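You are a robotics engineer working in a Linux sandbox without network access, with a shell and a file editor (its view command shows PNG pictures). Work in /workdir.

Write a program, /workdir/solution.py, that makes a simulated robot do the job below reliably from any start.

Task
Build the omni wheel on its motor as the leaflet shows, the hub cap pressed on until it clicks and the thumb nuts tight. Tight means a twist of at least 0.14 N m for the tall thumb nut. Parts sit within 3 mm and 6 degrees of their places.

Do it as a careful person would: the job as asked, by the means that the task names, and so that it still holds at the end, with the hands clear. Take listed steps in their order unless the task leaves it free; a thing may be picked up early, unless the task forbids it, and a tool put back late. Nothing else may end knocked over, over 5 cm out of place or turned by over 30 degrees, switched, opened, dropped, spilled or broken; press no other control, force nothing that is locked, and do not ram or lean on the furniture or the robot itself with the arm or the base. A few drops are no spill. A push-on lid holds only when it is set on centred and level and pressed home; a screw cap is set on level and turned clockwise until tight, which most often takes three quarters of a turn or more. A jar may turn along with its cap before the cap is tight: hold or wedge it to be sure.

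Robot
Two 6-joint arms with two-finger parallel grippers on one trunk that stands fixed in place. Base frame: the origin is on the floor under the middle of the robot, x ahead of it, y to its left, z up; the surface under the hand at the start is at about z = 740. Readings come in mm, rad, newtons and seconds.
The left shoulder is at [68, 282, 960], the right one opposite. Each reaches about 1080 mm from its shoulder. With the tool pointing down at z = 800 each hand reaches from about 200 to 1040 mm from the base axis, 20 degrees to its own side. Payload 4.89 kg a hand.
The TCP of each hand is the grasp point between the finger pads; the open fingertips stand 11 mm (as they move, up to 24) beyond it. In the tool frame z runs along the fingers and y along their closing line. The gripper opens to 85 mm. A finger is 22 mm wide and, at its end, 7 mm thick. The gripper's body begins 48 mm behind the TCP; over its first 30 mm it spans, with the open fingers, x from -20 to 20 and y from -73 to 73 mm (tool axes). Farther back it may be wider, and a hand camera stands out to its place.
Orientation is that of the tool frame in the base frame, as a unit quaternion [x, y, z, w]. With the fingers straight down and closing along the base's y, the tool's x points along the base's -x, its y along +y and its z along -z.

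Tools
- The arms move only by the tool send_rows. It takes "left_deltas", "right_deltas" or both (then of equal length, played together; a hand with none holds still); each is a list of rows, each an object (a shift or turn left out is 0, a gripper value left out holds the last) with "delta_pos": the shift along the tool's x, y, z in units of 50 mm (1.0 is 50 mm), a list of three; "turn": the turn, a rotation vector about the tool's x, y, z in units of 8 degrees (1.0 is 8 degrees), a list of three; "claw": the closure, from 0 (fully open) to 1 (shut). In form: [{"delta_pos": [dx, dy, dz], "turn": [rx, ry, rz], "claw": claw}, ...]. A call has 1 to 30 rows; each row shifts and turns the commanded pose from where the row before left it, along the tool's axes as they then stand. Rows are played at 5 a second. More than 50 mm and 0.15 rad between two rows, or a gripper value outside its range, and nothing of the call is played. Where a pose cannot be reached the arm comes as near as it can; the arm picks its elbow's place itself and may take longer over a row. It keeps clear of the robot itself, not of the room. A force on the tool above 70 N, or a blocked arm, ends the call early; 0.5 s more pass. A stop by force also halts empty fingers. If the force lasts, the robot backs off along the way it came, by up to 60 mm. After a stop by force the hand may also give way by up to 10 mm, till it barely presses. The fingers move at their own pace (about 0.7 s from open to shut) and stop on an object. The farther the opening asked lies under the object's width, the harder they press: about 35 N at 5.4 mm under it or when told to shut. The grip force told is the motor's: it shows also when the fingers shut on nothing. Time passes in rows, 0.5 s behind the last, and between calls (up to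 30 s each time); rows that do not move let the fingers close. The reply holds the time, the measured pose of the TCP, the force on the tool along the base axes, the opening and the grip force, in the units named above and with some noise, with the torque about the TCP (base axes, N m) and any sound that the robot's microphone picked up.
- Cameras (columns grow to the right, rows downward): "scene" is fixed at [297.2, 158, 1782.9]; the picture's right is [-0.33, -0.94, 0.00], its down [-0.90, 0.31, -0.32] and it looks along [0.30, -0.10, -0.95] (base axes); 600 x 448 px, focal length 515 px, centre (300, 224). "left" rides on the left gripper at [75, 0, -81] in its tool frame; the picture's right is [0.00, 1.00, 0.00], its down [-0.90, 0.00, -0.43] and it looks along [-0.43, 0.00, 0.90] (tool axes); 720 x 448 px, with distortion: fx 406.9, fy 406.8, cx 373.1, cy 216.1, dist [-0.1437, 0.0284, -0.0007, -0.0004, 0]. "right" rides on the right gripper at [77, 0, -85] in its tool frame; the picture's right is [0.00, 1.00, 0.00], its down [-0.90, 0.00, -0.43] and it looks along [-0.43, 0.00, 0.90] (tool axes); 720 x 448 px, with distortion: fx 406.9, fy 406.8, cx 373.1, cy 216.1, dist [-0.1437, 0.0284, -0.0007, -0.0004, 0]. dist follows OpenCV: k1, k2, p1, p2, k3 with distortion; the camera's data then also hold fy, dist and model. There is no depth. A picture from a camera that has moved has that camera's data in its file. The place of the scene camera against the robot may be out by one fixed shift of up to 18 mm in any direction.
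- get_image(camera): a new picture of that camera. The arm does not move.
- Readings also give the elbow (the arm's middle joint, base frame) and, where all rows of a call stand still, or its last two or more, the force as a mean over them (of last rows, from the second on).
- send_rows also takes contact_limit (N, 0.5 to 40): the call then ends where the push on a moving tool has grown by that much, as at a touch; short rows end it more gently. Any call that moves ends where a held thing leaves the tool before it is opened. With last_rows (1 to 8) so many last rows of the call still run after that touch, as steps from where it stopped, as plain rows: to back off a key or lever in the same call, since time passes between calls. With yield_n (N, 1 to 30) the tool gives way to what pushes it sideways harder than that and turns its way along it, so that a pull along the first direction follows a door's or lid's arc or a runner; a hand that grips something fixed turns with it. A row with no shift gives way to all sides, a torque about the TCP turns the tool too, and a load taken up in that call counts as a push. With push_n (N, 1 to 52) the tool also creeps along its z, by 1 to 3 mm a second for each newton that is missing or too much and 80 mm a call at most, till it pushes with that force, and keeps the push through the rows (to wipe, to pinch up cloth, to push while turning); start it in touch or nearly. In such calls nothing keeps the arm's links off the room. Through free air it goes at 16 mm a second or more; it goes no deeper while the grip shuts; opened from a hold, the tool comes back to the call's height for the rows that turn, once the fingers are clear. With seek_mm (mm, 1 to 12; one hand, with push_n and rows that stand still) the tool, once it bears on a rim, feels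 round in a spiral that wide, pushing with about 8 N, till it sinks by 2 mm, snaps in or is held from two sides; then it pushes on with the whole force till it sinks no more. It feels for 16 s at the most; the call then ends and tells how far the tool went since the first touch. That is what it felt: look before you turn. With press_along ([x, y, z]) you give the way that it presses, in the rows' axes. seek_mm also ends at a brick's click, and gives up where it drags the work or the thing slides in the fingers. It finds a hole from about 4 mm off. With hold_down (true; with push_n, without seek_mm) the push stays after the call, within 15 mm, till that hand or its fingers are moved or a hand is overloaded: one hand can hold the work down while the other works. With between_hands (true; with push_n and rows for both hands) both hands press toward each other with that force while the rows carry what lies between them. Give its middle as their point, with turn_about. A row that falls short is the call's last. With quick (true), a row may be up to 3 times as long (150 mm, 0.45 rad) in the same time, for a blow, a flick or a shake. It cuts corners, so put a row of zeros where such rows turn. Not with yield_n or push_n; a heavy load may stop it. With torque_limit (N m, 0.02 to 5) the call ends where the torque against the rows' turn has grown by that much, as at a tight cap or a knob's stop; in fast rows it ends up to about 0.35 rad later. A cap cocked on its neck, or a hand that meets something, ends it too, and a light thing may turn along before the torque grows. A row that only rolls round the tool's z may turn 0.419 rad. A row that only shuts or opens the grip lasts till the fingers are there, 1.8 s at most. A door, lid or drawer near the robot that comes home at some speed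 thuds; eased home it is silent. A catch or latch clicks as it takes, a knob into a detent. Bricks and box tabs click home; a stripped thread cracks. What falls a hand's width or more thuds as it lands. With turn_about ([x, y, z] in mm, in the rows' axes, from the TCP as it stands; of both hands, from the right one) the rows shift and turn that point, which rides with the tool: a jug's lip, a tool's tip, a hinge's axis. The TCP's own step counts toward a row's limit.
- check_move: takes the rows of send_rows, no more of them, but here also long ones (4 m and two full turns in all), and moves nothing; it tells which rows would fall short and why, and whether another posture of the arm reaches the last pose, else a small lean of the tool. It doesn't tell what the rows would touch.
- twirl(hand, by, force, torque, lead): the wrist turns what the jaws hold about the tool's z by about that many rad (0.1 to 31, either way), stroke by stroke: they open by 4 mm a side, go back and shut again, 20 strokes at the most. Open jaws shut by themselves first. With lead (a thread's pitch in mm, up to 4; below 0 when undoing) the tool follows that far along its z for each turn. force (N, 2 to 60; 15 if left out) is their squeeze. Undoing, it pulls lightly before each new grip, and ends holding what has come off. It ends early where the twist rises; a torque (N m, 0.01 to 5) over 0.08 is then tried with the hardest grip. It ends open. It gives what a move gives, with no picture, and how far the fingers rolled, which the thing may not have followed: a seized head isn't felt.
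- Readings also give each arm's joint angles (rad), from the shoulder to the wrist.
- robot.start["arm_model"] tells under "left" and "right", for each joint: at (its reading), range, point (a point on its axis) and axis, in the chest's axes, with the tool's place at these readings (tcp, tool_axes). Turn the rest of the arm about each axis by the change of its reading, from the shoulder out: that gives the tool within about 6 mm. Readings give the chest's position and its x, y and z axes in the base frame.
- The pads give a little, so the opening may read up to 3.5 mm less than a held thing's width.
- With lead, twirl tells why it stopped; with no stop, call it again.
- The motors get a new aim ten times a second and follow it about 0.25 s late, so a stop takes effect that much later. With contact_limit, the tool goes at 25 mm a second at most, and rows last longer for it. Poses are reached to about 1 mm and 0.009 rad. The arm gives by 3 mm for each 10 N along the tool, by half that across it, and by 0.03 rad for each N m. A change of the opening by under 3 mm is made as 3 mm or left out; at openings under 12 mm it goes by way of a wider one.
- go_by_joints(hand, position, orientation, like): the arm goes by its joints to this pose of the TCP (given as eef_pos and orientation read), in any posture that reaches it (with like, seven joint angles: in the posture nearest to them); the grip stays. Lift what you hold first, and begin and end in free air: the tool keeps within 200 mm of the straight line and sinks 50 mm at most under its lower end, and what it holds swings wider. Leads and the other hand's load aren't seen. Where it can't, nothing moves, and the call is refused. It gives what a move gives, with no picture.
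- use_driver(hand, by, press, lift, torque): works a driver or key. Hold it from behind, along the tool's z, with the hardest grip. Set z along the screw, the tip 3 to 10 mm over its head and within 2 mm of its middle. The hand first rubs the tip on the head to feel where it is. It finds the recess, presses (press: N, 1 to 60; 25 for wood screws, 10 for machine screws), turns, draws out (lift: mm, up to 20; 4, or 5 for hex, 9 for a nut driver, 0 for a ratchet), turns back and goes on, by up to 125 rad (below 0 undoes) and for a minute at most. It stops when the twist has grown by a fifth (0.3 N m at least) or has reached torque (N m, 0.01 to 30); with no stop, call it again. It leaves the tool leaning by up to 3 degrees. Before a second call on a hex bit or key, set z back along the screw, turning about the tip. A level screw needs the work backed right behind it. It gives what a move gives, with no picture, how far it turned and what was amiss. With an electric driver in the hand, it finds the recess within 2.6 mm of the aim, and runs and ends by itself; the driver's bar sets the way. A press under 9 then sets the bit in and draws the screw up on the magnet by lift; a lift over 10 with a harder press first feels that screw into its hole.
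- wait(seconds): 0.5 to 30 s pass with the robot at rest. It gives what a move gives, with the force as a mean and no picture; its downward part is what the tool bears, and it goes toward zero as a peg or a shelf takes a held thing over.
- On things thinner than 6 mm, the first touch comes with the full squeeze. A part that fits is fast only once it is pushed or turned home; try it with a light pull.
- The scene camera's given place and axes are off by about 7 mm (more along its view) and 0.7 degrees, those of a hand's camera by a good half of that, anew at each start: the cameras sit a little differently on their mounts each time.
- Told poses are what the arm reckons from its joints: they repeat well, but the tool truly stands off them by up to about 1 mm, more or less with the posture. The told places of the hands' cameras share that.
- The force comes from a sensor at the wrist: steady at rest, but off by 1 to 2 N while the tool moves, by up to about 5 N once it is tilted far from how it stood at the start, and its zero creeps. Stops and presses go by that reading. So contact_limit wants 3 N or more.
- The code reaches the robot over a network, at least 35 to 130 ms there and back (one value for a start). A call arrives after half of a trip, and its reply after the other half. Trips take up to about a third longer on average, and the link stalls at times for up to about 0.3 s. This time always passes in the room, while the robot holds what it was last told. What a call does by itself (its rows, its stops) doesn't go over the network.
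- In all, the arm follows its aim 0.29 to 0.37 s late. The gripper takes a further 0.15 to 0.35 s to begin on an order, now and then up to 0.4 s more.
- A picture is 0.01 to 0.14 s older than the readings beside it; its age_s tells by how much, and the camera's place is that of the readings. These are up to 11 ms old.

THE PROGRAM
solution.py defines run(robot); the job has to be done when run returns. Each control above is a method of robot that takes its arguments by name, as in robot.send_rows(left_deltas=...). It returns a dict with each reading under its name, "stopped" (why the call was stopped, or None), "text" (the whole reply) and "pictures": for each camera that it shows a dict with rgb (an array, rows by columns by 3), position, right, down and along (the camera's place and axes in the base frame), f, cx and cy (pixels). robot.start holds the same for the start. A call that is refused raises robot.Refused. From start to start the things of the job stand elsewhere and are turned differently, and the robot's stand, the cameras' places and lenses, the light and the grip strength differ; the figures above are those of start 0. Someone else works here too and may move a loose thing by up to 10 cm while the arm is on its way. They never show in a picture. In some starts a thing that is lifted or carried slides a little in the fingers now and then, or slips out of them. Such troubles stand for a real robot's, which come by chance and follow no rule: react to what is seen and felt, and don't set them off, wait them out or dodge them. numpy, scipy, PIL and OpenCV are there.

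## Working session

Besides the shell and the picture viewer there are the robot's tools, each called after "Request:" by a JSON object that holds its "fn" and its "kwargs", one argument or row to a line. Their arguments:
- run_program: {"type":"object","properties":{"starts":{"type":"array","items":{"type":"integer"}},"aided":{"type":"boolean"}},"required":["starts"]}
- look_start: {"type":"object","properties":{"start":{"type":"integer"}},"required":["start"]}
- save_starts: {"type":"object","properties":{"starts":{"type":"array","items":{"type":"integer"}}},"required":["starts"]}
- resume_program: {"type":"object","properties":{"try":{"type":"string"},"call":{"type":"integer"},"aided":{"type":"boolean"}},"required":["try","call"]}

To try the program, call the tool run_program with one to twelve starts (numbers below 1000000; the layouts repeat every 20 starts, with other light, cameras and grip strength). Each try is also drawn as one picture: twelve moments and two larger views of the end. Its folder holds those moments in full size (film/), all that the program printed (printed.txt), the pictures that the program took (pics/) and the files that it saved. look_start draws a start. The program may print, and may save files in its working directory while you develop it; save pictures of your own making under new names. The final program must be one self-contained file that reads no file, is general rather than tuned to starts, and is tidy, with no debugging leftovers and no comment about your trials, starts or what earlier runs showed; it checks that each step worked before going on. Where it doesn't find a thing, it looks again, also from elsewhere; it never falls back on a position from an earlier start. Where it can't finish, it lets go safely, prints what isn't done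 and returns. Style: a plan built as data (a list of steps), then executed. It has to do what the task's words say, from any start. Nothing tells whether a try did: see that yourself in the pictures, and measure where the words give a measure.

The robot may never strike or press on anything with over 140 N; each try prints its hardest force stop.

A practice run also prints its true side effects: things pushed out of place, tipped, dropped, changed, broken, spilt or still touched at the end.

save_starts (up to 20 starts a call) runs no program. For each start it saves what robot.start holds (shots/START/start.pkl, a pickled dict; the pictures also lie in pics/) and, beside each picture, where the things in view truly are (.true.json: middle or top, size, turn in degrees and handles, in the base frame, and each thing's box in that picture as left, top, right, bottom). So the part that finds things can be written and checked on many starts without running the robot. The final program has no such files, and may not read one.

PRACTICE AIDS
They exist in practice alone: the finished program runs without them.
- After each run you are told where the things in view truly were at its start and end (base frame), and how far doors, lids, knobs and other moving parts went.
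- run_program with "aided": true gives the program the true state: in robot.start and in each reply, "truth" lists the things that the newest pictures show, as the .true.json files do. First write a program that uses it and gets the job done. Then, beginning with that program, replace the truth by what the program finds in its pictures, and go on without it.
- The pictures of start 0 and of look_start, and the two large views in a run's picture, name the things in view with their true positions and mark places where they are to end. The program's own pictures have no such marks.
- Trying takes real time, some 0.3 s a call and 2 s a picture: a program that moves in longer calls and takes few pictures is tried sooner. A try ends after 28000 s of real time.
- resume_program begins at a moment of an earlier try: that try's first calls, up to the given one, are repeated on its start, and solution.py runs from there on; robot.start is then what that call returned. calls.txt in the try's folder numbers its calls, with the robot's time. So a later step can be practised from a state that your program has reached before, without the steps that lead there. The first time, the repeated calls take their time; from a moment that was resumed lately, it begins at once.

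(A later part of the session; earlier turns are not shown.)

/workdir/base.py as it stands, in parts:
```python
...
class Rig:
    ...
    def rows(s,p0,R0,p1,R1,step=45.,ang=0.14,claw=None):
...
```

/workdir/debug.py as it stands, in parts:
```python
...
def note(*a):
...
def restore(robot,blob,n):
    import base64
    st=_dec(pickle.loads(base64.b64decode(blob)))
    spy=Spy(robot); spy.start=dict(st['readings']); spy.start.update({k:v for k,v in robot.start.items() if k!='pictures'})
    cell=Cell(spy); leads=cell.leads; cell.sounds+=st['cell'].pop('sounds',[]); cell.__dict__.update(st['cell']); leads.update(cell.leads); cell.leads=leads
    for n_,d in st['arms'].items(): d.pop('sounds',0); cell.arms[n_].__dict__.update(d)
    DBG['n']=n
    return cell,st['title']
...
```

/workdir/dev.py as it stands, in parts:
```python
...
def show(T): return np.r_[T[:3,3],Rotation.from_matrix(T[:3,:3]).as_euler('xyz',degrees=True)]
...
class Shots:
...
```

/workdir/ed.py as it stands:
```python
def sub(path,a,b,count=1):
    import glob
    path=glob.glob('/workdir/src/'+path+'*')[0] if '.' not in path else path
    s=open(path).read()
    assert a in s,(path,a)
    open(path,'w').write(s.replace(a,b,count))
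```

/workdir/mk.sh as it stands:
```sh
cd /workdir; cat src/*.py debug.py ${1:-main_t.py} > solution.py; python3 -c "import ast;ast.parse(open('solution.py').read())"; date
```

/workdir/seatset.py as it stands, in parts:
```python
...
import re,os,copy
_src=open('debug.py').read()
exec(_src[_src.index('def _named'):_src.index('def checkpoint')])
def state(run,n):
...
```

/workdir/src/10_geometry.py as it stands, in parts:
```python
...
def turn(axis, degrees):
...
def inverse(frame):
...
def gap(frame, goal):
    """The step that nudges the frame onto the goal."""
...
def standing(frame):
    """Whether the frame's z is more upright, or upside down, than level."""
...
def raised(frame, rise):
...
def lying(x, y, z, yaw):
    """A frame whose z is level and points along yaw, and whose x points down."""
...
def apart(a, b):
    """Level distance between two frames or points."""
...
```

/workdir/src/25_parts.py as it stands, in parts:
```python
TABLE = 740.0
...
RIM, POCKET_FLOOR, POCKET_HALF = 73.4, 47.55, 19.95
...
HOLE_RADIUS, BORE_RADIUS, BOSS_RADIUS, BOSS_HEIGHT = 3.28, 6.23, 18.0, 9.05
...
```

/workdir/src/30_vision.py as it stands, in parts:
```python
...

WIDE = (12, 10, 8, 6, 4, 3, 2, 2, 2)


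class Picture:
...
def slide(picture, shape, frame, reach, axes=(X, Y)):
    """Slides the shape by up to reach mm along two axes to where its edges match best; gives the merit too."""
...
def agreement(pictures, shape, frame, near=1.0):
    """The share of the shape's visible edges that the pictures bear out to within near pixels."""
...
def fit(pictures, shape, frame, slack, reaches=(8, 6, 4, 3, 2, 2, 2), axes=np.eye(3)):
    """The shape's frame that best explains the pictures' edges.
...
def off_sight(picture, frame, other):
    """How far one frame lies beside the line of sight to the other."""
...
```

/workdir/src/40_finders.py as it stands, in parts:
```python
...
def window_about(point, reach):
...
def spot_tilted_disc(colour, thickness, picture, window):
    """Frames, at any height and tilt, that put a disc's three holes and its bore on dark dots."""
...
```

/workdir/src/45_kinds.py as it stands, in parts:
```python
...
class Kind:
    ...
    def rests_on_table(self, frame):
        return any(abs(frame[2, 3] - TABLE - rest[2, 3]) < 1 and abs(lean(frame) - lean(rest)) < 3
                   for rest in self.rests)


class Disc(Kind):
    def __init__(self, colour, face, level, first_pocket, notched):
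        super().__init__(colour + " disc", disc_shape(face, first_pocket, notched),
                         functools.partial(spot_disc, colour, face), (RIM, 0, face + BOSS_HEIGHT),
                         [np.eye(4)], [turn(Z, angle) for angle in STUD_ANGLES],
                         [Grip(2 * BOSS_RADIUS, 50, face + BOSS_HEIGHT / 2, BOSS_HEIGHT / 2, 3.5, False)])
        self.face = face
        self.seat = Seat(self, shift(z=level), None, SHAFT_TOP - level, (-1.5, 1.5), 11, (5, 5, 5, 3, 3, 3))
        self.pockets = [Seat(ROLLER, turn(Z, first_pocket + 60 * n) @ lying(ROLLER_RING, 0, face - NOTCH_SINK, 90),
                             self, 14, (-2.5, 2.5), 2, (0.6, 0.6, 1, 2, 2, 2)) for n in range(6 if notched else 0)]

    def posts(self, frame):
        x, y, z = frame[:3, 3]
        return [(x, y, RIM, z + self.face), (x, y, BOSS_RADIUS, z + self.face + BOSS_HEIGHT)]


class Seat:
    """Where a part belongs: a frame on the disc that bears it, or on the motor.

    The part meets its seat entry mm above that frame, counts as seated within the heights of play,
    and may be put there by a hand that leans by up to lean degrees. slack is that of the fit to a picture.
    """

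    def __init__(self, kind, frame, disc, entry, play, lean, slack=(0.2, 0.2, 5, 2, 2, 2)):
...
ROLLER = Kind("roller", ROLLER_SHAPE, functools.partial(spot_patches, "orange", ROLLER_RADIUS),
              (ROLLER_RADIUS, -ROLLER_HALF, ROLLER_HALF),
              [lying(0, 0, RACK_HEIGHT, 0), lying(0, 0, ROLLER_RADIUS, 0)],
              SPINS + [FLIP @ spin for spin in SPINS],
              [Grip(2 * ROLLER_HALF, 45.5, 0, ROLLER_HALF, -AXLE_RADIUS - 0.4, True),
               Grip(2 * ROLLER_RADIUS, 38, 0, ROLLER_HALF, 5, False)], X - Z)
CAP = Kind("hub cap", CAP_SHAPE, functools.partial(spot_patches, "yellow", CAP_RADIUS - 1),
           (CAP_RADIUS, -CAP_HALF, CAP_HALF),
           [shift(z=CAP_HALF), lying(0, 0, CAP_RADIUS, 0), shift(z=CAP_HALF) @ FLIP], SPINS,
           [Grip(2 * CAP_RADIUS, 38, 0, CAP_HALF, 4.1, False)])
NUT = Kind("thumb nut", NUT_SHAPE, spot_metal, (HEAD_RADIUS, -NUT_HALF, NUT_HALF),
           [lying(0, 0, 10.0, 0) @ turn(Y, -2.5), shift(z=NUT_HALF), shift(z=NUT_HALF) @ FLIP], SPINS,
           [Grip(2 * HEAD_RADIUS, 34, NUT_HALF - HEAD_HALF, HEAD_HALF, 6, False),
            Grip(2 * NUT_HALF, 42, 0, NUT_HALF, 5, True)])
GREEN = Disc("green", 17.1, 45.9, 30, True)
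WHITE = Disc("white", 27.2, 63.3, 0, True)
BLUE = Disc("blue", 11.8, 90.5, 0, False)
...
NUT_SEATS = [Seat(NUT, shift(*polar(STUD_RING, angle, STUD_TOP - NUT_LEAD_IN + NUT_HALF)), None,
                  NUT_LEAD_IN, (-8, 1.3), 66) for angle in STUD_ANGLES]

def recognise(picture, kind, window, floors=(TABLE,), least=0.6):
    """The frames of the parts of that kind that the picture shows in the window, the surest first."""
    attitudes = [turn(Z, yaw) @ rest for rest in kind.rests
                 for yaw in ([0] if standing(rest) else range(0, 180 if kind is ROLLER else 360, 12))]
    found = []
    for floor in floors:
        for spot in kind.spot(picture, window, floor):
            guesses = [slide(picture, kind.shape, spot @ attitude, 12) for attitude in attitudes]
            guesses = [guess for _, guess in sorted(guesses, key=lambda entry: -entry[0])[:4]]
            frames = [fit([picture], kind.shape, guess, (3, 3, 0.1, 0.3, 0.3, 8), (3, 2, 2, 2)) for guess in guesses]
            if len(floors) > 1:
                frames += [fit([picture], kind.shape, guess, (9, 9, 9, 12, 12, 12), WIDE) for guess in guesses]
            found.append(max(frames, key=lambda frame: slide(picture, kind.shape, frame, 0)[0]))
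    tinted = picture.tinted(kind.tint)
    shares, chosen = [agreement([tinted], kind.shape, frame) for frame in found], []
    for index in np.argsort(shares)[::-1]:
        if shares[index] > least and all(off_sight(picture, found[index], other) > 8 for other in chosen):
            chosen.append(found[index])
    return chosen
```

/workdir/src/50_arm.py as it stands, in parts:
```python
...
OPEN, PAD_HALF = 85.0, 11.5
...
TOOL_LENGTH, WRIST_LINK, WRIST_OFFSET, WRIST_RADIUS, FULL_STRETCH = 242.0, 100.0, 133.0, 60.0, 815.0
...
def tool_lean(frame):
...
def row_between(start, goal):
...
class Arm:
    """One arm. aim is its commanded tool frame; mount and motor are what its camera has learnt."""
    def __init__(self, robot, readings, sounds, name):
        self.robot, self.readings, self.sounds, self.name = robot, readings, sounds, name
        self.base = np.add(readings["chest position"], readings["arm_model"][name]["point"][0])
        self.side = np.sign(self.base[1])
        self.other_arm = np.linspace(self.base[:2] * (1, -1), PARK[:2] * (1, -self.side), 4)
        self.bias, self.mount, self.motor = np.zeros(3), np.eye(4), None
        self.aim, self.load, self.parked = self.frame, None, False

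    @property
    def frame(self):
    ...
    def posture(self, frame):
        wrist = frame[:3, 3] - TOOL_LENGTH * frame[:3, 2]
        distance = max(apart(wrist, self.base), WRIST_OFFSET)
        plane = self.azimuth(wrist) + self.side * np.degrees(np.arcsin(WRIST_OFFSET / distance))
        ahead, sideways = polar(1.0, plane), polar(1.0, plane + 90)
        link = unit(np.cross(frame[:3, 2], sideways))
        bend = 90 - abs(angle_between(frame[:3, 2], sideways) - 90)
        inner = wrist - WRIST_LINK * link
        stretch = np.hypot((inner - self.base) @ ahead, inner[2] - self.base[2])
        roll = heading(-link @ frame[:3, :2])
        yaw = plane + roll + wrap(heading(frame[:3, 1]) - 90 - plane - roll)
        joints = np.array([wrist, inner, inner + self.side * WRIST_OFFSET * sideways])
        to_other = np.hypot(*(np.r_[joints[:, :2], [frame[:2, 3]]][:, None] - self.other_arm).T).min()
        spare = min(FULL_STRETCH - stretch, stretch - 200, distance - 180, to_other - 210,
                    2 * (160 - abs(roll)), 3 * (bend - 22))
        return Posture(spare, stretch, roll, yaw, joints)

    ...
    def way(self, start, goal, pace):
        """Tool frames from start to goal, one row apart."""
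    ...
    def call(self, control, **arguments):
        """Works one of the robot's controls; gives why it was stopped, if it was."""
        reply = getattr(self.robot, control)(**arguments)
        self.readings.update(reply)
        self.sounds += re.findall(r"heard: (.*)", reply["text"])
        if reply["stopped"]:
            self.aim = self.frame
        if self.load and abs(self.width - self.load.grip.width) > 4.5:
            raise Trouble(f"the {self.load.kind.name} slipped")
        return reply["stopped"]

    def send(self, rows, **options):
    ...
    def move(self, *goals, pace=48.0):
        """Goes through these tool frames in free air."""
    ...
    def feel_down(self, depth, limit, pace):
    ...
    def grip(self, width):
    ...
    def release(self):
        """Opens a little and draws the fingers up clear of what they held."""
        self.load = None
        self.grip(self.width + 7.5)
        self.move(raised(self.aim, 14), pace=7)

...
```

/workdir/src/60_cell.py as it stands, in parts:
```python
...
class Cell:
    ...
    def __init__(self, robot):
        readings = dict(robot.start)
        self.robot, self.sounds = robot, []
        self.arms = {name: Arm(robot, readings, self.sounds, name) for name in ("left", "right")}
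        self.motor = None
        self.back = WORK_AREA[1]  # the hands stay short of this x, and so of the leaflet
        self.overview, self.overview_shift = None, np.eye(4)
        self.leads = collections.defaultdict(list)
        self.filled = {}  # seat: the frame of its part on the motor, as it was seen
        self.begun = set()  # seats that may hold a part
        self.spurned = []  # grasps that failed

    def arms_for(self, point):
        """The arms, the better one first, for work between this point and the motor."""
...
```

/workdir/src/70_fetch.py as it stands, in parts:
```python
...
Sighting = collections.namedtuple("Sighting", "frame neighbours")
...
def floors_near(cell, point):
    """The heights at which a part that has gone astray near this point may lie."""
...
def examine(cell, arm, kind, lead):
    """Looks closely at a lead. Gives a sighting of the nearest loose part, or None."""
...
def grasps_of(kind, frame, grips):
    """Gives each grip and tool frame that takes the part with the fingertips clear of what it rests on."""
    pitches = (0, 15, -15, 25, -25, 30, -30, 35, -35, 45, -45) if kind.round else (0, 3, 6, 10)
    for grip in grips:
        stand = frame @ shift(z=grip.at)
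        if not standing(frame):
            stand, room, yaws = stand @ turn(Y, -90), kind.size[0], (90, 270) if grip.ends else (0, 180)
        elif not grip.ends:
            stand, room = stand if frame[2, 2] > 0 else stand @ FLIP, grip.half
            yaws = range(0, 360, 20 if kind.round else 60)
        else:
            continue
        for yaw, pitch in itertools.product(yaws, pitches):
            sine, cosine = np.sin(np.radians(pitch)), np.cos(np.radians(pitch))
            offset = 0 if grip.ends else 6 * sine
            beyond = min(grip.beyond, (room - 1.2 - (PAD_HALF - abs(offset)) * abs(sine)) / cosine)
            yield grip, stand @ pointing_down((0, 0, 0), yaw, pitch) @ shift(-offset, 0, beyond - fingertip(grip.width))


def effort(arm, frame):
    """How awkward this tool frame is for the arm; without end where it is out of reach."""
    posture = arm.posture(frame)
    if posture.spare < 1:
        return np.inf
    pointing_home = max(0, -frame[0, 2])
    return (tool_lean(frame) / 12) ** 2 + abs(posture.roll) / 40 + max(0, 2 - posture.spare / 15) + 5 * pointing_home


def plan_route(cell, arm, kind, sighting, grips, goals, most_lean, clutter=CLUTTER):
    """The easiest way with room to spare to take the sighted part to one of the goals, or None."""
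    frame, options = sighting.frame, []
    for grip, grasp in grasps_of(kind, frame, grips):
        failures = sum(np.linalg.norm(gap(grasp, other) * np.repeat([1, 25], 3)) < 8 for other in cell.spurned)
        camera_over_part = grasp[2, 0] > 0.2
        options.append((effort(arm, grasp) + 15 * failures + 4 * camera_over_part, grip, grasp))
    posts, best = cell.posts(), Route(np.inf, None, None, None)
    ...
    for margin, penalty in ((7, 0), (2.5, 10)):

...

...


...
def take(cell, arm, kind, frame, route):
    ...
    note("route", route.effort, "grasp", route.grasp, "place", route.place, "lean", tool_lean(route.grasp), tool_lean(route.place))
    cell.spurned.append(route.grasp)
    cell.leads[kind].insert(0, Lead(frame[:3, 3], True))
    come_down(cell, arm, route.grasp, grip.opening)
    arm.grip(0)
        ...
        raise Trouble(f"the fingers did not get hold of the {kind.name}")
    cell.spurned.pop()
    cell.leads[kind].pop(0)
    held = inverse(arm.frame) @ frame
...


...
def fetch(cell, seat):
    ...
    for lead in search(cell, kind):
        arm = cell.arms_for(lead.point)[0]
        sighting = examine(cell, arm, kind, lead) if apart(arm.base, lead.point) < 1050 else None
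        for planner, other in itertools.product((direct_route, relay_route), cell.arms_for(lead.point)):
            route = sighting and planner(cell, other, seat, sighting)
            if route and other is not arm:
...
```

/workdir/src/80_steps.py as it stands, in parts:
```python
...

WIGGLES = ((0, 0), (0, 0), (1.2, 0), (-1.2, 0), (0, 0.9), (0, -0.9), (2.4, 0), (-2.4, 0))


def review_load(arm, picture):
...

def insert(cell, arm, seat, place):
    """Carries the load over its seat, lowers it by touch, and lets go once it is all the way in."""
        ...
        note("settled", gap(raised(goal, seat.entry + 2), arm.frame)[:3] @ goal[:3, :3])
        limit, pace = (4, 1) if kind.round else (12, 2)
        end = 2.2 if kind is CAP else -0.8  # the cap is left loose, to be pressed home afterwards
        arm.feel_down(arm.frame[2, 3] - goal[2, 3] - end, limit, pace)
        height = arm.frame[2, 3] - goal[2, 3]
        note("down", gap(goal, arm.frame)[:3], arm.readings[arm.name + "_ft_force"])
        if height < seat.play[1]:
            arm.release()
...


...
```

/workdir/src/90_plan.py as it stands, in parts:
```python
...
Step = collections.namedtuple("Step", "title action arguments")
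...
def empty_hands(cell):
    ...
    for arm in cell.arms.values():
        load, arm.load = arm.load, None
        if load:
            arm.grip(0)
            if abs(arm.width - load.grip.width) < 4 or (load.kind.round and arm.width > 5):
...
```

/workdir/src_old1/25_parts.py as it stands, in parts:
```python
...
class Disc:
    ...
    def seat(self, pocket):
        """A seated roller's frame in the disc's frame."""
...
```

```bash
cd /workdir && python3 - <<'E'
from ed import sub
s=open('src/45_kinds.py').read()
a=s.index('def recognise')
s=s[:a]+'''def recognise(picture, kind, window, floors=(TABLE,), least=0.6):
    """The frames of the parts of that kind that the picture shows in the window, the surest first."""
    found, tinted = kind.candidates(picture, window, floors), picture.tinted(kind.tint)
    shares, chosen = [agreement([tinted], kind.shape, frame) for frame in found], []
    for index in np.argsort(shares)[::-1]:
        if shares[index] > least and all(off_sight(picture, found[index], other) > 8 for other in chosen):
            chosen.append(found[index])
    return chosen


'''
open('src/45_kinds.py','w').write(s)
sub('45','''                   for rest in self.rests)

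''','''                   for rest in self.rests)

    def candidates(self, picture, window, floors):
        """The best frame for each spot that looks like such a part; with several floors it may be tilted."""
        attitudes = [turn(Z, yaw) @ rest for rest in self.rests
                     for yaw in ([0] if standing(rest) else range(0, 180 if self is ROLLER else 360, 12))]
        found = []
        for spot in [spot for floor in floors for spot in self.spot(picture, window, floor)]:
            guesses = [slide(picture, self.shape, spot @ attitude, 12) for attitude in attitudes]
            guesses = [guess for _, guess in sorted(guesses, key=lambda entry: -entry[0])[:4]]
            frames = [fit([picture], self.shape, guess, LEVEL, (3, 2, 2, 2)) for guess in guesses]
            if len(floors) > 1:
                frames += [fit([picture], self.shape, guess, FREE, WIDE) for guess in guesses]
            found.append(max(frames, key=lambda frame: slide(picture, self.shape, frame, 0)[0]))
        return found

''')
sub('30','''WIDE = (12, 10, 8, 6, 4, 3, 2, 2, 2)
''','''WIDE = (12, 10, 8, 6, 4, 3, 2, 2, 2)
LEVEL, FREE = (3, 3, 0.1, 0.3, 0.3, 8), (9, 9, 9, 12, 12, 12)
''')
sub('45','''        self.face = face
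''','''        self.colour, self.face = colour, face
''')
sub('45','''        return [(x, y, RIM, z + self.face), (x, y, BOSS_RADIUS, z + self.face + BOSS_HEIGHT)]
''','''        return [(x, y, RIM, z + self.face), (x, y, BOSS_RADIUS, z + self.face + BOSS_HEIGHT)]

    def candidates(self, picture, window, floors):
        found = super().candidates(picture, window, (TABLE,))
        if not any(agreement([picture], self.shape, frame) > 0.8 for frame in found):
            guesses = spot_tilted_disc(self.colour, self.face, picture, window)
            guesses.sort(key=lambda guess: -agreement([picture], self.shape, guess, 3))
            found += [fit([picture], self.shape, guess, FREE, WIDE) for guess in guesses[:4]]
        return sorted(found, key=lambda frame: -agreement([picture], self.shape, frame))[:1]
''')
# spurning
sub('60','''        self.spurned = []  # grasps that failed
''','')
sub('50','''        self.aim, self.load, self.parked = self.frame, None, False
''','''        self.aim, self.load, self.parked = self.frame, None, False
        self.trying, self.spurned = [], []  # the tool frame at which it is to grasp or let go, and those that failed
''')
sub('50','''        if self.load and abs(self.width - self.load.grip.width) > 4.5:
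''','''        if self.load and abs(self.width - self.load.grip.width) > 4.5:
            self.trying = []
''')
sub('50','''        self.load = None
        self.grip(self.width + 7.5)''','''        self.load, self.trying = None, []
        self.grip(self.width + 7.5)''')
sub('50','''        to_other = np.hypot(*(np.r_[joints[:, :2], [frame[:2, 3]]][:, None] - self.other_arm).T).min()
        spare = min(FULL_STRETCH - stretch, stretch - 200, distance - 180, to_other - 210,''','''        to_other = np.linalg.norm(np.r_[joints[:, :2], [frame[:2, 3]]][:, None] - self.other_arm, axis=-1)
        spare = min(FULL_STRETCH - stretch, stretch - 200, distance - 180, (to_other - (290, 250, 210, 210)).min(),''')
sub('70','''    pointing_home = max(0, -frame[0, 2])
    return (tool_lean(frame) / 12) ** 2 + abs(posture.roll) / 40 + max(0, 2 - posture.spare / 15) + 5 * pointing_home
''','''    pointing_home = max(0, -frame[0, 2])
    failures = sum(np.abs((frame - other) * (30, 30, 30, 1)).max() < 6 for other in arm.spurned)
    return ((tool_lean(frame) / 12) ** 2 + abs(posture.roll) / 40 + max(0, 2 - posture.spare / 15)
            + 5 * pointing_home + 15 * failures)
''')
sub('70','''        failures = sum(np.linalg.norm(gap(grasp, other) * np.repeat([1, 25], 3)) < 8 for other in cell.spurned)
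''','')
sub('70','''effort(arm, grasp) + 15 * failures + 4''','''effort(arm, grasp) + 4''')
sub('70','''    cell.spurned.append(route.grasp)
''','''    arm.trying = [route.grasp]
''')
sub('70','''    cell.spurned.pop()
''','''    arm.trying = [route.place]
''')
sub('70','''        arm = cell.arms_for(lead.point)[0]
        sighting = examine(cell, arm, kind, lead) if apart(arm.base, lead.point) < 1050 else None
        for planner, other in itertools.product((direct_route, relay_route), cell.arms_for(lead.point)):
''','''        ways = sorted(itertools.product((direct_route, relay_route), cell.arms_for(lead.point)),
                      key=lambda way: sum(apart(frame, lead.point) < 45 for frame in way[1].spurned) // 2)
        arm = ways[0][1]
        sighting = examine(cell, arm, kind, lead) if apart(arm.base, lead.point) < 1050 else None
        for planner, other in ways:
''')
sub('70','''else (0, 3, 6, 10)''','''else (0, 3, 6, 10, 18, 26)''')
sub('90','''        load, arm.load = arm.load, None
''','''        load, arm.load = arm.load, None
        arm.spurned, arm.trying = arm.spurned + arm.trying, []
''')
# twist
sub('80','''        limit, pace = (4, 1) if kind.round else (12, 2)
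        end = 2.2 if kind is CAP else -0.8  # the cap is left loose, to be pressed home afterwards
        arm.feel_down(arm.frame[2, 3] - goal[2, 3] - end, limit, pace)
        height = arm.frame[2, 3] - goal[2, 3]
        note("down", gap(goal, arm.frame)[:3], arm.readings[arm.name + "_ft_force"])
''','''        height = sink(arm, goal)
        for twist in TWISTS:
            if not kind.round and seat.play[1] <= height < 12:  # on its studs, but caught on a roller's end
                twisted = goal @ arm.load.held @ turn(Z, twist) @ inverse(arm.load.held)
                arm.move(raised(twisted, height + 3), pace=4)
                height = sink(arm, goal)
''')
sub('80','''def insert(cell''','''def sink(arm, goal):
    """Lowers the load by touch toward the goal's height; gives how far above that it ends."""
    kind = arm.load.kind
    limit, pace = (4, 1) if kind.round else (12, 2)
    end = 2.2 if kind is CAP else -0.8  # the cap is left loose, to be pressed home afterwards
    arm.feel_down(arm.frame[2, 3] - goal[2, 3] - end, limit, pace)
    note("down", gap(goal, arm.frame)[:3], arm.readings[arm.name + "_ft_force"], np.degrees(gap(goal, arm.frame)[5]))
    return arm.frame[2, 3] - goal[2, 3]


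def insert(cell''')
sub('80','''(2.4, 0), (-2.4, 0))
''','''(2.4, 0), (-2.4, 0))
TWISTS = (1.3, -1.3)
''')
sub('debug.py','''for n_,d in st['arms'].items(): d.pop('sounds',0);''','''cell.__dict__.pop('spurned',0)
    for n_,d in st['arms'].items(): d.pop('sounds',0);''')
E
cat > tmp/d9.py <<'E'
exec(open('seatset.py').read())
c,_=state('015_start56',195); S=Shots('015_start56')
fs=recognise(S[57],WHITE,window_about(np.array([700,70.]),140),floors_near(c,np.array([700,70.])),.55); print([show(f) for f in fs])
c.free_spot=lambda arm:np.array([430,150*arm.side,740.])
for arm in c.arms.values():
    for pl in (direct_route,relay_route):
        t=time.time(); r=pl(c,arm,WHITE.seat,Sighting(fs[0],[])); print(arm.name,pl.__name__,r and (r.effort,show(r.grasp),show(r.place),tool_lean(r.grasp),tool_lean(r.place),arm.posture(r.grasp).spare),time.time()-t)
c,_=state('015_start51',452)
for arm in c.arms.values():
    for pl in (direct_route,relay_route):
        c.free_spot=lambda arm:np.array([430,-142,740.])
        t=time.time(); r=pl(c,arm,NUT_SEATS[1],Sighting(lying(349.7,-272,750,176.2)@turn(Y,-2.5),[])); print(arm.name,pl.__name__,r and (r.effort,show(r.grasp),show(r.place)),time.time()-t)
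E
python3 tmp/d9.py; grep -n "next: set thumb nut 2" -A12 runs/015_start51/printed.txt | cut -c1-200
```

```text
[array([730.  ,  77.24, 772.97, -25.47,  -8.94, -77.81])]
left direct_route (np.float64(6.364907549551654), array([ 748.38,   90.38,  821.18, -159.51,   -7.52,  160.62]), array([ 604.24,   42.06,  856.49, -180.  ,   10.  ,  120.22]), np.float64(21.768623277387274), np.float64(9.9981342205904), np.float64(127.83662071540311)) 0.014354467391967773
relay to [430. 150. 740.] [1, 1, 1, 1, 1, 1, 1, 1, 1, 1, 1, 1]
left relay_route (np.float64(5.36773402617072), array([ 747.54,   86.42,  823.43,  175.49,   -8.52, -140.22]), array([425.44, 152.64, 793.95, 180.  ,  18.  , 150.  ]), np.float64(9.635123952305248), np.float64(18.000000000000007), np.float64(118.36552094958574)) 0.1789400577545166
right direct_route None 0.012232303619384766
relay to [ 430. -150.  740.] [1, 1, 1, 1, 1, 1, 1, 1, 1, 1, 1, 1]
right relay_route (np.float64(4.759505451642864), array([ 747.54,   86.42,  823.43,  175.49,   -8.52, -140.22]), array([ 425.44, -152.64,  793.95, -180.  ,   18.  , -150.  ]), np.float64(9.635123952305248), np.float64(18.000000000000007), np.float64(23.883656643952918)) 0.16882610321044922
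left direct_route None 0.049040794372558594
relay to [ 430. -142.  740.] [35, 36, 36, 34, 33, 33, 34, 35, 35, 32, 33, 34, 0, None]
left relay_route (np.float64(3.478868366419638), array([ 350.51, -272.05,  768.5 , -177.5 ,    0.  ,   86.2 ]), array([ 430.  , -141.19,  768.5 , -177.5 ,    0.  ,  180.  ])) 2.891486883163452
right direct_route None 0.030042648315429688
relay to [ 430. -142.  740.] [35, 36, 35, 33, 33, 33, 32, 32, 32, 33, 35, 35, 0, None]
right relay_route (np.float64(2.857642893579105), array([ 340.03, -271.36,  768.72,  180.  ,   -2.5 ,  176.2 ]), array([ 420.31, -142.  ,  768.72,  180.  ,   -2.5 ,  180.  ])) 2.61661958694458
236:[c441 p75 t968] == next: set thumb nut 2 on
237-[c443 p76 t972] examine thumb nut [ 338.35 -268.1   756.1 ] False [(([ 349.9, -271.6,  750. ]), 0.79)]
238-[c445 p77 t976] two views [ 350.07 -271.83  750.26    0.48   87.68  176.08] 175.6 [0.8  0.82] [0.81 0.6 ]
239-[c448 p78 t986] examine thumb nut [ 350.07 -271.83  750.26] False [(([ 349.7, -272.1,  750. ]), 0.85)]
240-[c450 p79 t989] two views [ 349.7  -272.03  750.05    0.33   87.76  176.38] 176.05 [0.84 0.81] [0.83 0.53]
241-[c450 p79 t989] route 39.58 grasp [ 334.5  -270.98  768.29  180.     22.77  176.05] place [583.45  37.19 879.45 179.99 -65.   -75.14] lean 22.77 65.0
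242-[c452 p79 t994]    >> send_rows left hand out of reach, approached as far as the arm can: row 11 (row 11: the arm would meet the other arm; short by 5.0 mm and 0.105 rad)
243-set thumb nut 2 on: the left arm fell short
244-[c452 p79 t994] !! TROUBLE set thumb nut 2 on the left arm fell short
245-[c456 p80 t1004] examine thumb nut [ 349.7  -272.03  750.05] True [(([ 350.5, -271.8,  749.7]), 0.79)]
246-[c458 p81 t1010] two views [ 350.49 -271.85  749.83    5.02   87.92 -179.31] 175.66 [0.78 0.82] [0.8 0.6]
247-[c462 p82 t1021] examine thumb nut [ 350.49 -271.85  749.83] True [(([ 349.8, -272.1,  750. ]), 0.85)]
248-[c464 p83 t1027] two views [ 349.93 -272.12  749.81    0.35   87.78  176.55] 176.2 [0.85 0.82] [0.84 0.54]
```

```bash
cd /workdir && cat > main_drop.py <<'E'
import random
DTRIES=4
DROP={'p':{ROLLER:.5,CAP:1,NUT:1,GREEN:1,WHITE:1,BLUE:1},'armed':False,'cell':None}
_follow=Arm.follow
def follow(self,goals,pace,rest=0,**options):
    cell=DROP['cell']
    if DROP['armed'] and self.load and len(goals)>2 and apart(goals[-1]@self.load.held,cell.motor)<80:
        DROP['armed']=False
        frames=[self.aim]
        for goal in goals: frames+=self.way(frames[-1],goal,pace)[1:]
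        near=[i for i,f in enumerate(frames) if i>1 and apart(f@self.load.held,cell.motor)<self.load.kind.size[0]+105]
        i=random.choice(near); rows=[row_between(a,b) for a,b in zip(frames[:i],frames[1:i+1])]
        rows[-2]['claw']=1-(self.width+9)/OPEN; self.aim=frames[i]; self.parked=False
        note('!! DROP',self.load.kind.name,inverse(cell.motor)@frames[i]@self.load.held)
        return self.send(rows+[{}]*3)
    return _follow(self,goals,pace,rest,**options)
Arm.follow=follow
_attempt=attempt
def attempt(cell,step,tries):
    if step.action is empty_hands or step.action is withdraw: return _attempt(cell,step,tries)
    DROP['cell']=cell
    kind=CAP if step.action is set_cap else step.arguments[0] if step.action is cover else step.arguments[0].kind if step.action is fill else None
    DROP['armed']=kind is not None and random.random()<DROP['p'][kind]
    if step.action is cover and DROP.get('lost'): step=Step(step.title,fill,(step.arguments[0].seat,))
    ok=_attempt(cell,step,tries)
    if not ok and kind in (ROLLER,CAP,NUT): note('GAVE UP',step.title); DROP['lost']=True; return True
    return ok
def custom(cell,steps):
    random.seed(int(abs(sum(cell.robot.start['left_eef_pos']))*10)+globals().get('SEED',0))
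    return [s for s in steps if s.action is not tighten and s.action is not press_cap]
E
sh mk.sh main_drop.py
```

```text
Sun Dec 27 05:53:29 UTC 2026
```

Request:
{"fn": "run_program", "kwargs": {
  "starts": [41,43,46,47,48,52],
  "aided": true
}}

```text
start 41: the program ran to its end; ended at 2066 s after 873 calls; force stops 0; side effects: none; picture: runs/016_start41/film.png
truly, at the start (base frame, mm): wheel disc middle [727.0, 335.0, 753.0], turned -90.0 degrees; wheel disc middle [718.0, 128.0, 758.0], turned 84.0 degrees; wheel disc middle [724.0, -49.0, 750.0], turned -90.0 degrees; wheel roller middle [480.0, 405.0, 758.0], turned 109.0 degrees; wheel roller middle [499.0, 351.0, 758.0], turned 109.0 degrees; wheel roller middle [517.0, 297.0, 758.0], turned 109.0 degrees; wheel roller middle [560.0, 432.0, 758.0], turned 109.0 degrees; wheel roller middle [578.0, 378.0, 758.0], turned 109.0 degrees; wheel roller middle [597.0, 324.0, 758.0], turned 109.0 degrees; wheel roller middle [512.0, -17.0, 758.0], turned 95.0 degrees; wheel roller middle [517.0, -74.0, 758.0], turned 95.0 degrees; wheel roller middle [522.0, -130.0, 758.0], turned 95.0 degrees; wheel roller middle [596.0, -10.0, 758.0], turned 95.0 degrees; wheel roller middle [601.0, -66.0, 758.0], turned 95.0 degrees; wheel roller middle [606.0, -123.0, 758.0], turned 95.0 degrees; hub cap middle [525.0, -285.0, 747.0], turned 21.0 degrees
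truly, at the end (base frame, mm): wheel disc middle [555.0, 140.0, 799.0], turned -90.0 degrees; wheel disc middle [555.0, 140.0, 821.0], turned 30.0 degrees; wheel disc middle [555.0, 140.0, 841.0], turned -90.0 degrees; wheel roller middle [493.0, 140.0, 827.0], turned 180.0 degrees; wheel roller middle [586.0, 194.0, 827.0], turned -120.0 degrees; wheel roller middle [608.0, 109.0, 800.0], turned 150.0 degrees; wheel roller middle [524.0, 87.0, 827.0], turned -119.0 degrees; wheel roller middle [524.0, 194.0, 827.0], turned 120.0 degrees; wheel roller middle [617.0, 141.0, 827.0], turned 180.0 degrees; wheel roller middle [587.0, 86.0, 827.0], turned -60.0 degrees; wheel roller middle [501.0, 172.0, 800.0], turned 150.0 degrees; wheel roller middle [554.0, 78.0, 800.0], turned 90.0 degrees; wheel roller middle [500.0, 109.0, 800.0], turned -150.0 degrees; hub cap middle [555.0, 140.0, 860.0], turned 58.0 degrees; tall thumb nut middle [590.0, 140.0, 865.0], turned -174.0 degrees; tall thumb nut middle [498.0, 60.0, 750.0], turned 89.0 degrees
lay the green disc: the green disc slipped
lay lower roller 1: the roller slipped
lay lower roller 2: the roller slipped
lay lower roller 2: something is in the way of the roller
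lay lower roller 3: the roller slipped
lay lower roller 3: something is in the way of the roller
lay lower roller 5: the roller slipped
lay lower roller 6: the roller slipped
lay the white disc: the white disc slipped
lay upper roller 2: the roller slipped
lay upper roller 2: something is in the way of the roller
lay upper roller 4: the roller slipped
lay upper roller 5: the roller slipped
lay upper roller 5: something is in the way of the roller
lay the blue disc: the blue disc slipped
set the hub cap on: the hub cap slipped
set thumb nut 1 on: the thumb nut slipped
set thumb nut 2 on: the thumb nut slipped
set thumb nut 2 on: the right hand cannot look there
set thumb nut 2 on: the right hand cannot look there
set thumb nut 2 on: the left hand cannot look there
[c690 p139 t1487] GAVE UP set thumb nut 2 on
set thumb nut 3 on: the right hand cannot look there
set thumb nut 3 on: the right hand cannot look there
set thumb nut 3 on: the left hand cannot look there
set thumb nut 3 on: the right hand cannot look there
[c872 p216 t2061] GAVE UP set thumb nut 3 on
[c873 p216 t2066] ALL DONE
real time 2913 cpu 344

start 43: the program ran to its end; ended at 376 s after 187 calls; force stops 0; side effects: none; picture: runs/016_start43/film.png
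truly, at the start (base frame, mm): wheel disc middle [722.0, 370.0, 753.0], turned -98.0 degrees; wheel disc middle [725.0, 180.0, 758.0], turned -79.0 degrees; wheel disc middle [784.0, -217.0, 750.0], turned -2.0 degrees; wheel roller middle [411.0, 388.0, 758.0], turned 122.0 degrees; wheel roller middle [442.0, 340.0, 758.0], turned 122.0 degrees; wheel roller middle [472.0, 292.0, 758.0], turned 122.0 degrees; wheel roller middle [482.0, 433.0, 758.0], turned 122.0 degrees; wheel roller middle [513.0, 385.0, 758.0], turned 122.0 degrees; wheel roller middle [543.0, 337.0, 758.0], turned 122.0 degrees; wheel roller middle [557.0, 22.0, 758.0], turned 77.0 degrees; wheel roller middle [544.0, -34.0, 758.0], turned 77.0 degrees; wheel roller middle [531.0, -89.0, 758.0], turned 77.0 degrees; wheel roller middle [639.0, 3.0, 758.0], turned 77.0 degrees; wheel roller middle [626.0, -53.0, 758.0], turned 77.0 degrees; wheel roller middle [613.0, -108.0, 758.0], turned 77.0 degrees; hub cap middle [371.0, -16.0, 747.0], turned -168.0 degrees
truly, at the end (base frame, mm): wheel disc middle [568.0, 182.0, 824.0], turned -180.0 degrees; wheel disc middle [725.0, 179.0, 758.0], turned -78.0 degrees; wheel disc middle [784.0, -217.0, 750.0], turned -2.0 degrees; wheel roller middle [411.0, 388.0, 758.0], turned 122.0 degrees; wheel roller middle [442.0, 340.0, 758.0], turned 122.0 degrees; wheel roller middle [472.0, 292.0, 758.0], turned 122.0 degrees; wheel roller middle [482.0, 433.0, 758.0], turned 122.0 degrees; wheel roller middle [513.0, 385.0, 758.0], turned 122.0 degrees; wheel roller middle [543.0, 337.0, 758.0], turned 122.0 degrees; wheel roller middle [557.0, 22.0, 758.0], turned 77.0 degrees; wheel roller middle [544.0, -34.0, 758.0], turned 77.0 degrees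; wheel roller middle [531.0, -89.0, 758.0], turned 77.0 degrees; wheel roller middle [639.0, 3.0, 758.0], turned 77.0 degrees; wheel roller middle [626.0, -53.0, 758.0], turned 77.0 degrees; wheel roller middle [613.0, -108.0, 758.0], turned 77.0 degrees; hub cap middle [371.0, -16.0, 747.0], turned -168.0 degrees
lay the green disc: the green disc slipped
lay the green disc: the green disc sits askew in the fingers
lay the green disc: the green disc slipped
lay the green disc: no green disc to be had
[c186 p44 t372] GAVE UP lay the green disc
real time 394 cpu 29

start 46: the program ran to its end; ended at 831 s after 376 calls; force stops 0; side effects: none; picture: runs/016_start46/film.png
truly, at the start (base frame, mm): wheel disc middle [784.0, 341.0, 753.0], turned -89.0 degrees; wheel disc middle [837.0, 112.0, 758.0], turned -90.0 degrees; wheel disc middle [840.0, -61.0, 750.0], turned -82.0 degrees; wheel roller middle [528.0, 345.0, 758.0], turned 62.0 degrees; wheel roller middle [501.0, 295.0, 758.0], turned 62.0 degrees; wheel roller middle [474.0, 245.0, 758.0], turned 62.0 degrees; wheel roller middle [602.0, 306.0, 758.0], turned 62.0 degrees; wheel roller middle [575.0, 256.0, 758.0], turned 62.0 degrees; wheel roller middle [548.0, 205.0, 758.0], turned 62.0 degrees; wheel roller middle [623.0, -69.0, 758.0], turned 91.0 degrees; wheel roller middle [624.0, -126.0, 758.0], turned 91.0 degrees; wheel roller middle [625.0, -183.0, 758.0], turned 91.0 degrees; wheel roller middle [707.0, -67.0, 758.0], turned 91.0 degrees; wheel roller middle [708.0, -124.0, 758.0], turned 91.0 degrees; wheel roller middle [709.0, -181.0, 758.0], turned 91.0 degrees; hub cap middle [497.0, -198.0, 747.0], turned 162.0 degrees
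truly, at the end (base frame, mm): wheel disc middle [655.0, 90.0, 799.0], turned -90.0 degrees; wheel disc middle [881.0, 114.0, 758.0], turned -74.0 degrees; wheel disc middle [840.0, -61.0, 750.0], turned -82.0 degrees; wheel roller middle [528.0, 345.0, 758.0], turned 62.0 degrees; wheel roller middle [501.0, 295.0, 758.0], turned 62.0 degrees; wheel roller middle [474.0, 245.0, 758.0], turned 62.0 degrees; wheel roller middle [602.0, 306.0, 758.0], turned 62.0 degrees; wheel roller middle [575.0, 255.0, 758.0], turned 62.0 degrees; wheel roller middle [708.0, 58.0, 800.0], turned -31.0 degrees; wheel roller middle [600.0, 59.0, 800.0], turned -151.0 degrees; wheel roller middle [655.0, 152.0, 800.0], turned 90.0 degrees; wheel roller middle [708.0, 121.0, 800.0], turned 30.0 degrees; wheel roller middle [654.0, 28.0, 800.0], turned 90.0 degrees; wheel roller middle [601.0, 121.0, 800.0], turned -30.0 degrees; wheel roller middle [683.0, 15.0, 753.0], turned -87.0 degrees; hub cap middle [497.0, -198.0, 747.0], turned 162.0 degrees
lay the green disc: the green disc slipped
lay lower roller 2: the roller slipped
lay lower roller 3: the roller slipped
lay lower roller 6: the roller slipped
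lay the white disc: the white disc slipped
lay the white disc: no white disc to be had
lay the white disc: no white disc to be had
lay the white disc: no white disc to be had
[c375 p109 t826] GAVE UP lay the white disc
real time 886 cpu 100

start 47: the program ran to its end; ended at 2514 s after 1014 calls; force stops 0; side effects: none; picture: runs/016_start47/film.png
truly, at the start (base frame, mm): wheel disc middle [740.0, 313.0, 753.0], turned 110.0 degrees; wheel disc middle [786.0, 58.0, 758.0], turned -90.0 degrees; wheel disc middle [751.0, -172.0, 750.0], turned -103.0 degrees; wheel roller middle [445.0, 309.0, 758.0], turned 84.0 degrees; wheel roller middle [439.0, 252.0, 758.0], turned 84.0 degrees; wheel roller middle [433.0, 196.0, 758.0], turned 84.0 degrees; wheel roller middle [529.0, 300.0, 758.0], turned 84.0 degrees; wheel roller middle [522.0, 243.0, 758.0], turned 84.0 degrees; wheel roller middle [516.0, 187.0, 758.0], turned 84.0 degrees; wheel roller middle [509.0, -68.0, 758.0], turned 93.0 degrees; wheel roller middle [512.0, -125.0, 758.0], turned 93.0 degrees; wheel roller middle [515.0, -182.0, 758.0], turned 93.0 degrees; wheel roller middle [593.0, -64.0, 758.0], turned 93.0 degrees; wheel roller middle [596.0, -121.0, 758.0], turned 93.0 degrees; wheel roller middle [599.0, -178.0, 758.0], turned 93.0 degrees; hub cap middle [561.0, -376.0, 747.0], turned -87.0 degrees
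truly, at the end (base frame, mm): wheel disc middle [605.0, 40.0, 799.0], turned 30.0 degrees; wheel disc middle [605.0, 40.0, 821.0], turned -90.0 degrees; wheel disc middle [605.0, 40.0, 841.0], turned -90.0 degrees; wheel roller middle [574.0, -13.0, 827.0], turned 60.0 degrees; wheel roller middle [574.0, 94.0, 827.0], turned 120.0 degrees; wheel roller middle [636.0, 94.0, 827.0], turned 60.0 degrees; wheel roller middle [543.0, 40.0, 827.0], turned 0.0 degrees; wheel roller middle [636.0, -13.0, 827.0], turned 120.0 degrees; wheel roller middle [667.0, 41.0, 827.0], turned -180.0 degrees; wheel roller middle [552.0, 71.0, 800.0], turned -30.0 degrees; wheel roller middle [551.0, 8.0, 800.0], turned 30.0 degrees; hub cap middle [605.0, 40.0, 860.0], turned -60.0 degrees; tall thumb nut middle [640.0, 40.0, 865.0], turned -179.0 degrees; tall thumb nut middle [636.0, -82.0, 756.0], turned -174.0 degrees; tall thumb nut middle [587.0, 70.0, 865.0], turned -176.0 degrees; encoder box middle [490.0, -680.0, 755.0], turned -96.0 degrees
lay the green disc: the green disc slipped
lay the green disc: the green disc sits askew in the fingers
lay lower roller 2: the roller slipped
lay the white disc: the white disc slipped
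lay upper roller 2: the roller slipped
lay upper roller 3: the roller slipped
lay upper roller 4: the roller slipped
lay upper roller 5: the roller slipped
lay upper roller 6: the roller slipped
lay the blue disc: the blue disc slipped
set the hub cap on: the hub cap slipped
set thumb nut 1 on: the thumb nut slipped
set thumb nut 2 on: the thumb nut slipped
set thumb nut 3 on: the left hand cannot look there
set thumb nut 3 on: the left arm fell short
set thumb nut 3 on: the left arm fell short
set thumb nut 3 on: the left hand cannot look there
[c1013 p287 t2509] GAVE UP set thumb nut 3 on
[c1014 p287 t2514] ALL DONE
real time 3850 cpu 677

start 48: the program ran to its end; ended at 1001 s after 438 calls; force stops 0; side effects: none; picture: runs/016_start48/film.png
truly, at the start (base frame, mm): wheel disc middle [661.0, 218.0, 753.0], turned -155.0 degrees; wheel disc middle [738.0, -19.0, 758.0], turned -97.0 degrees; wheel disc middle [737.0, -220.0, 750.0], turned -83.0 degrees; wheel roller middle [369.0, 207.0, 758.0], turned 120.0 degrees; wheel roller middle [398.0, 158.0, 758.0], turned 120.0 degrees; wheel roller middle [427.0, 108.0, 758.0], turned 120.0 degrees; wheel roller middle [442.0, 249.0, 758.0], turned 120.0 degrees; wheel roller middle [471.0, 200.0, 758.0], turned 120.0 degrees; wheel roller middle [499.0, 151.0, 758.0], turned 120.0 degrees; wheel roller middle [515.0, -192.0, 758.0], turned 83.0 degrees; wheel roller middle [508.0, -248.0, 758.0], turned 83.0 degrees; wheel roller middle [501.0, -305.0, 758.0], turned 83.0 degrees; wheel roller middle [598.0, -202.0, 758.0], turned 83.0 degrees; wheel roller middle [591.0, -258.0, 758.0], turned 83.0 degrees; wheel roller middle [585.0, -315.0, 758.0], turned 83.0 degrees; hub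 cap middle [312.0, -273.0, 747.0], turned 105.0 degrees
truly, at the end (base frame, mm): wheel disc middle [555.0, -10.0, 799.0], turned 150.0 degrees; wheel disc middle [688.0, -2.0, 792.0], turned -94.0 degrees; wheel disc middle [737.0, -220.0, 750.0], turned -83.0 degrees; wheel roller middle [369.0, 207.0, 758.0], turned 120.0 degrees; wheel roller middle [398.0, 158.0, 758.0], turned 120.0 degrees; wheel roller middle [555.0, -72.0, 800.0], turned 91.0 degrees; wheel roller middle [442.0, 249.0, 758.0], turned 120.0 degrees; wheel roller middle [608.0, -41.0, 800.0], turned -30.0 degrees; wheel roller middle [499.0, 151.0, 758.0], turned 120.0 degrees; wheel roller middle [501.0, -41.0, 800.0], turned 30.0 degrees; wheel roller middle [493.0, -86.0, 758.0], turned 106.0 degrees; wheel roller middle [530.0, -91.0, 753.0], turned 94.0 degrees; wheel roller middle [501.0, 21.0, 800.0], turned -30.0 degrees; wheel roller middle [555.0, 52.0, 800.0], turned 90.0 degrees; wheel roller middle [608.0, 22.0, 800.0], turned -150.0 degrees; hub cap middle [312.0, -273.0, 747.0], turned 105.0 degrees
lay the green disc: the green disc slipped
lay lower roller 1: the roller slipped
lay lower roller 2: the roller slipped
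lay lower roller 3: the roller slipped
lay lower roller 4: the roller slipped
lay lower roller 4: something is in the way of the roller
lay lower roller 5: the roller slipped
lay lower roller 6: the roller slipped
lay the white disc: the white disc slipped
lay the white disc: the white disc slipped
lay the white disc: no white disc to be had
lay the white disc: no white disc to be had
[c437 p113 t996] GAVE UP lay the white disc
real time 1221 cpu 157

start 52: the program ran to its end; ended at 1432 s after 654 calls; force stops 0; side effects: none; picture: runs/016_start52/film.png
truly, at the start (base frame, mm): wheel disc middle [763.0, 364.0, 753.0], turned -76.0 degrees; wheel disc middle [776.0, 161.0, 758.0], turned -96.0 degrees; wheel disc middle [762.0, -36.0, 750.0], turned -99.0 degrees; wheel roller middle [485.0, 400.0, 758.0], turned 100.0 degrees; wheel roller middle [495.0, 343.0, 758.0], turned 100.0 degrees; wheel roller middle [505.0, 287.0, 758.0], turned 100.0 degrees; wheel roller middle [568.0, 414.0, 758.0], turned 100.0 degrees; wheel roller middle [577.0, 358.0, 758.0], turned 100.0 degrees; wheel roller middle [587.0, 302.0, 758.0], turned 100.0 degrees; wheel roller middle [490.0, 31.0, 758.0], turned 73.0 degrees; wheel roller middle [474.0, -24.0, 758.0], turned 73.0 degrees; wheel roller middle [457.0, -79.0, 758.0], turned 73.0 degrees; wheel roller middle [571.0, 7.0, 758.0], turned 73.0 degrees; wheel roller middle [554.0, -48.0, 758.0], turned 73.0 degrees; wheel roller middle [538.0, -103.0, 758.0], turned 73.0 degrees; hub cap middle [475.0, -195.0, 747.0], turned 173.0 degrees
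truly, at the end (base frame, mm): wheel disc middle [605.0, 141.0, 799.0], turned -90.0 degrees; wheel disc middle [605.0, 141.0, 821.0], turned -90.0 degrees; wheel disc middle [697.0, 125.0, 810.0], turned -108.0 degrees; wheel roller middle [542.0, 140.0, 827.0], turned 0.0 degrees; wheel roller middle [636.0, 195.0, 827.0], turned -120.0 degrees; wheel roller middle [659.0, 110.0, 800.0], turned 150.0 degrees; wheel roller middle [574.0, 87.0, 827.0], turned 61.0 degrees; wheel roller middle [573.0, 194.0, 827.0], turned 121.0 degrees; wheel roller middle [666.0, 142.0, 827.0], turned 180.0 degrees; wheel roller middle [605.0, 64.0, 753.0], turned 105.0 degrees; wheel roller middle [551.0, 172.0, 800.0], turned 150.0 degrees; wheel roller middle [551.0, 109.0, 800.0], turned -150.0 degrees; wheel roller middle [605.0, 203.0, 800.0], turned 90.0 degrees; hub cap middle [475.0, -195.0, 747.0], turned 173.0 degrees; tall thumb nut middle [808.0, -165.0, 750.0], turned 110.0 degrees; tall thumb nut middle [809.0, -256.0, 750.0], turned 48.0 degrees
lay the green disc: the green disc slipped
lay lower roller 1: the roller slipped
lay lower roller 1: something is in the way of the roller
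lay lower roller 6: the roller slipped
lay the white disc: the white disc slipped
lay upper roller 1: the roller slipped
lay upper roller 3: the roller slipped
lay upper roller 5: the roller slipped
lay upper roller 6: the roller slipped
lay upper roller 6: no roller to be had
lay upper roller 6: no roller to be had
lay upper roller 6: no roller to be had
[c540 p131 t1147] GAVE UP lay upper roller 6
lay the blue disc: the blue disc slipped
lay the blue disc: no blue disc to be had
lay the blue disc: no blue disc to be had
lay the blue disc: no blue disc to be had
[c653 p179 t1428] GAVE UP lay the blue disc
real time 1842 cpu 155
```

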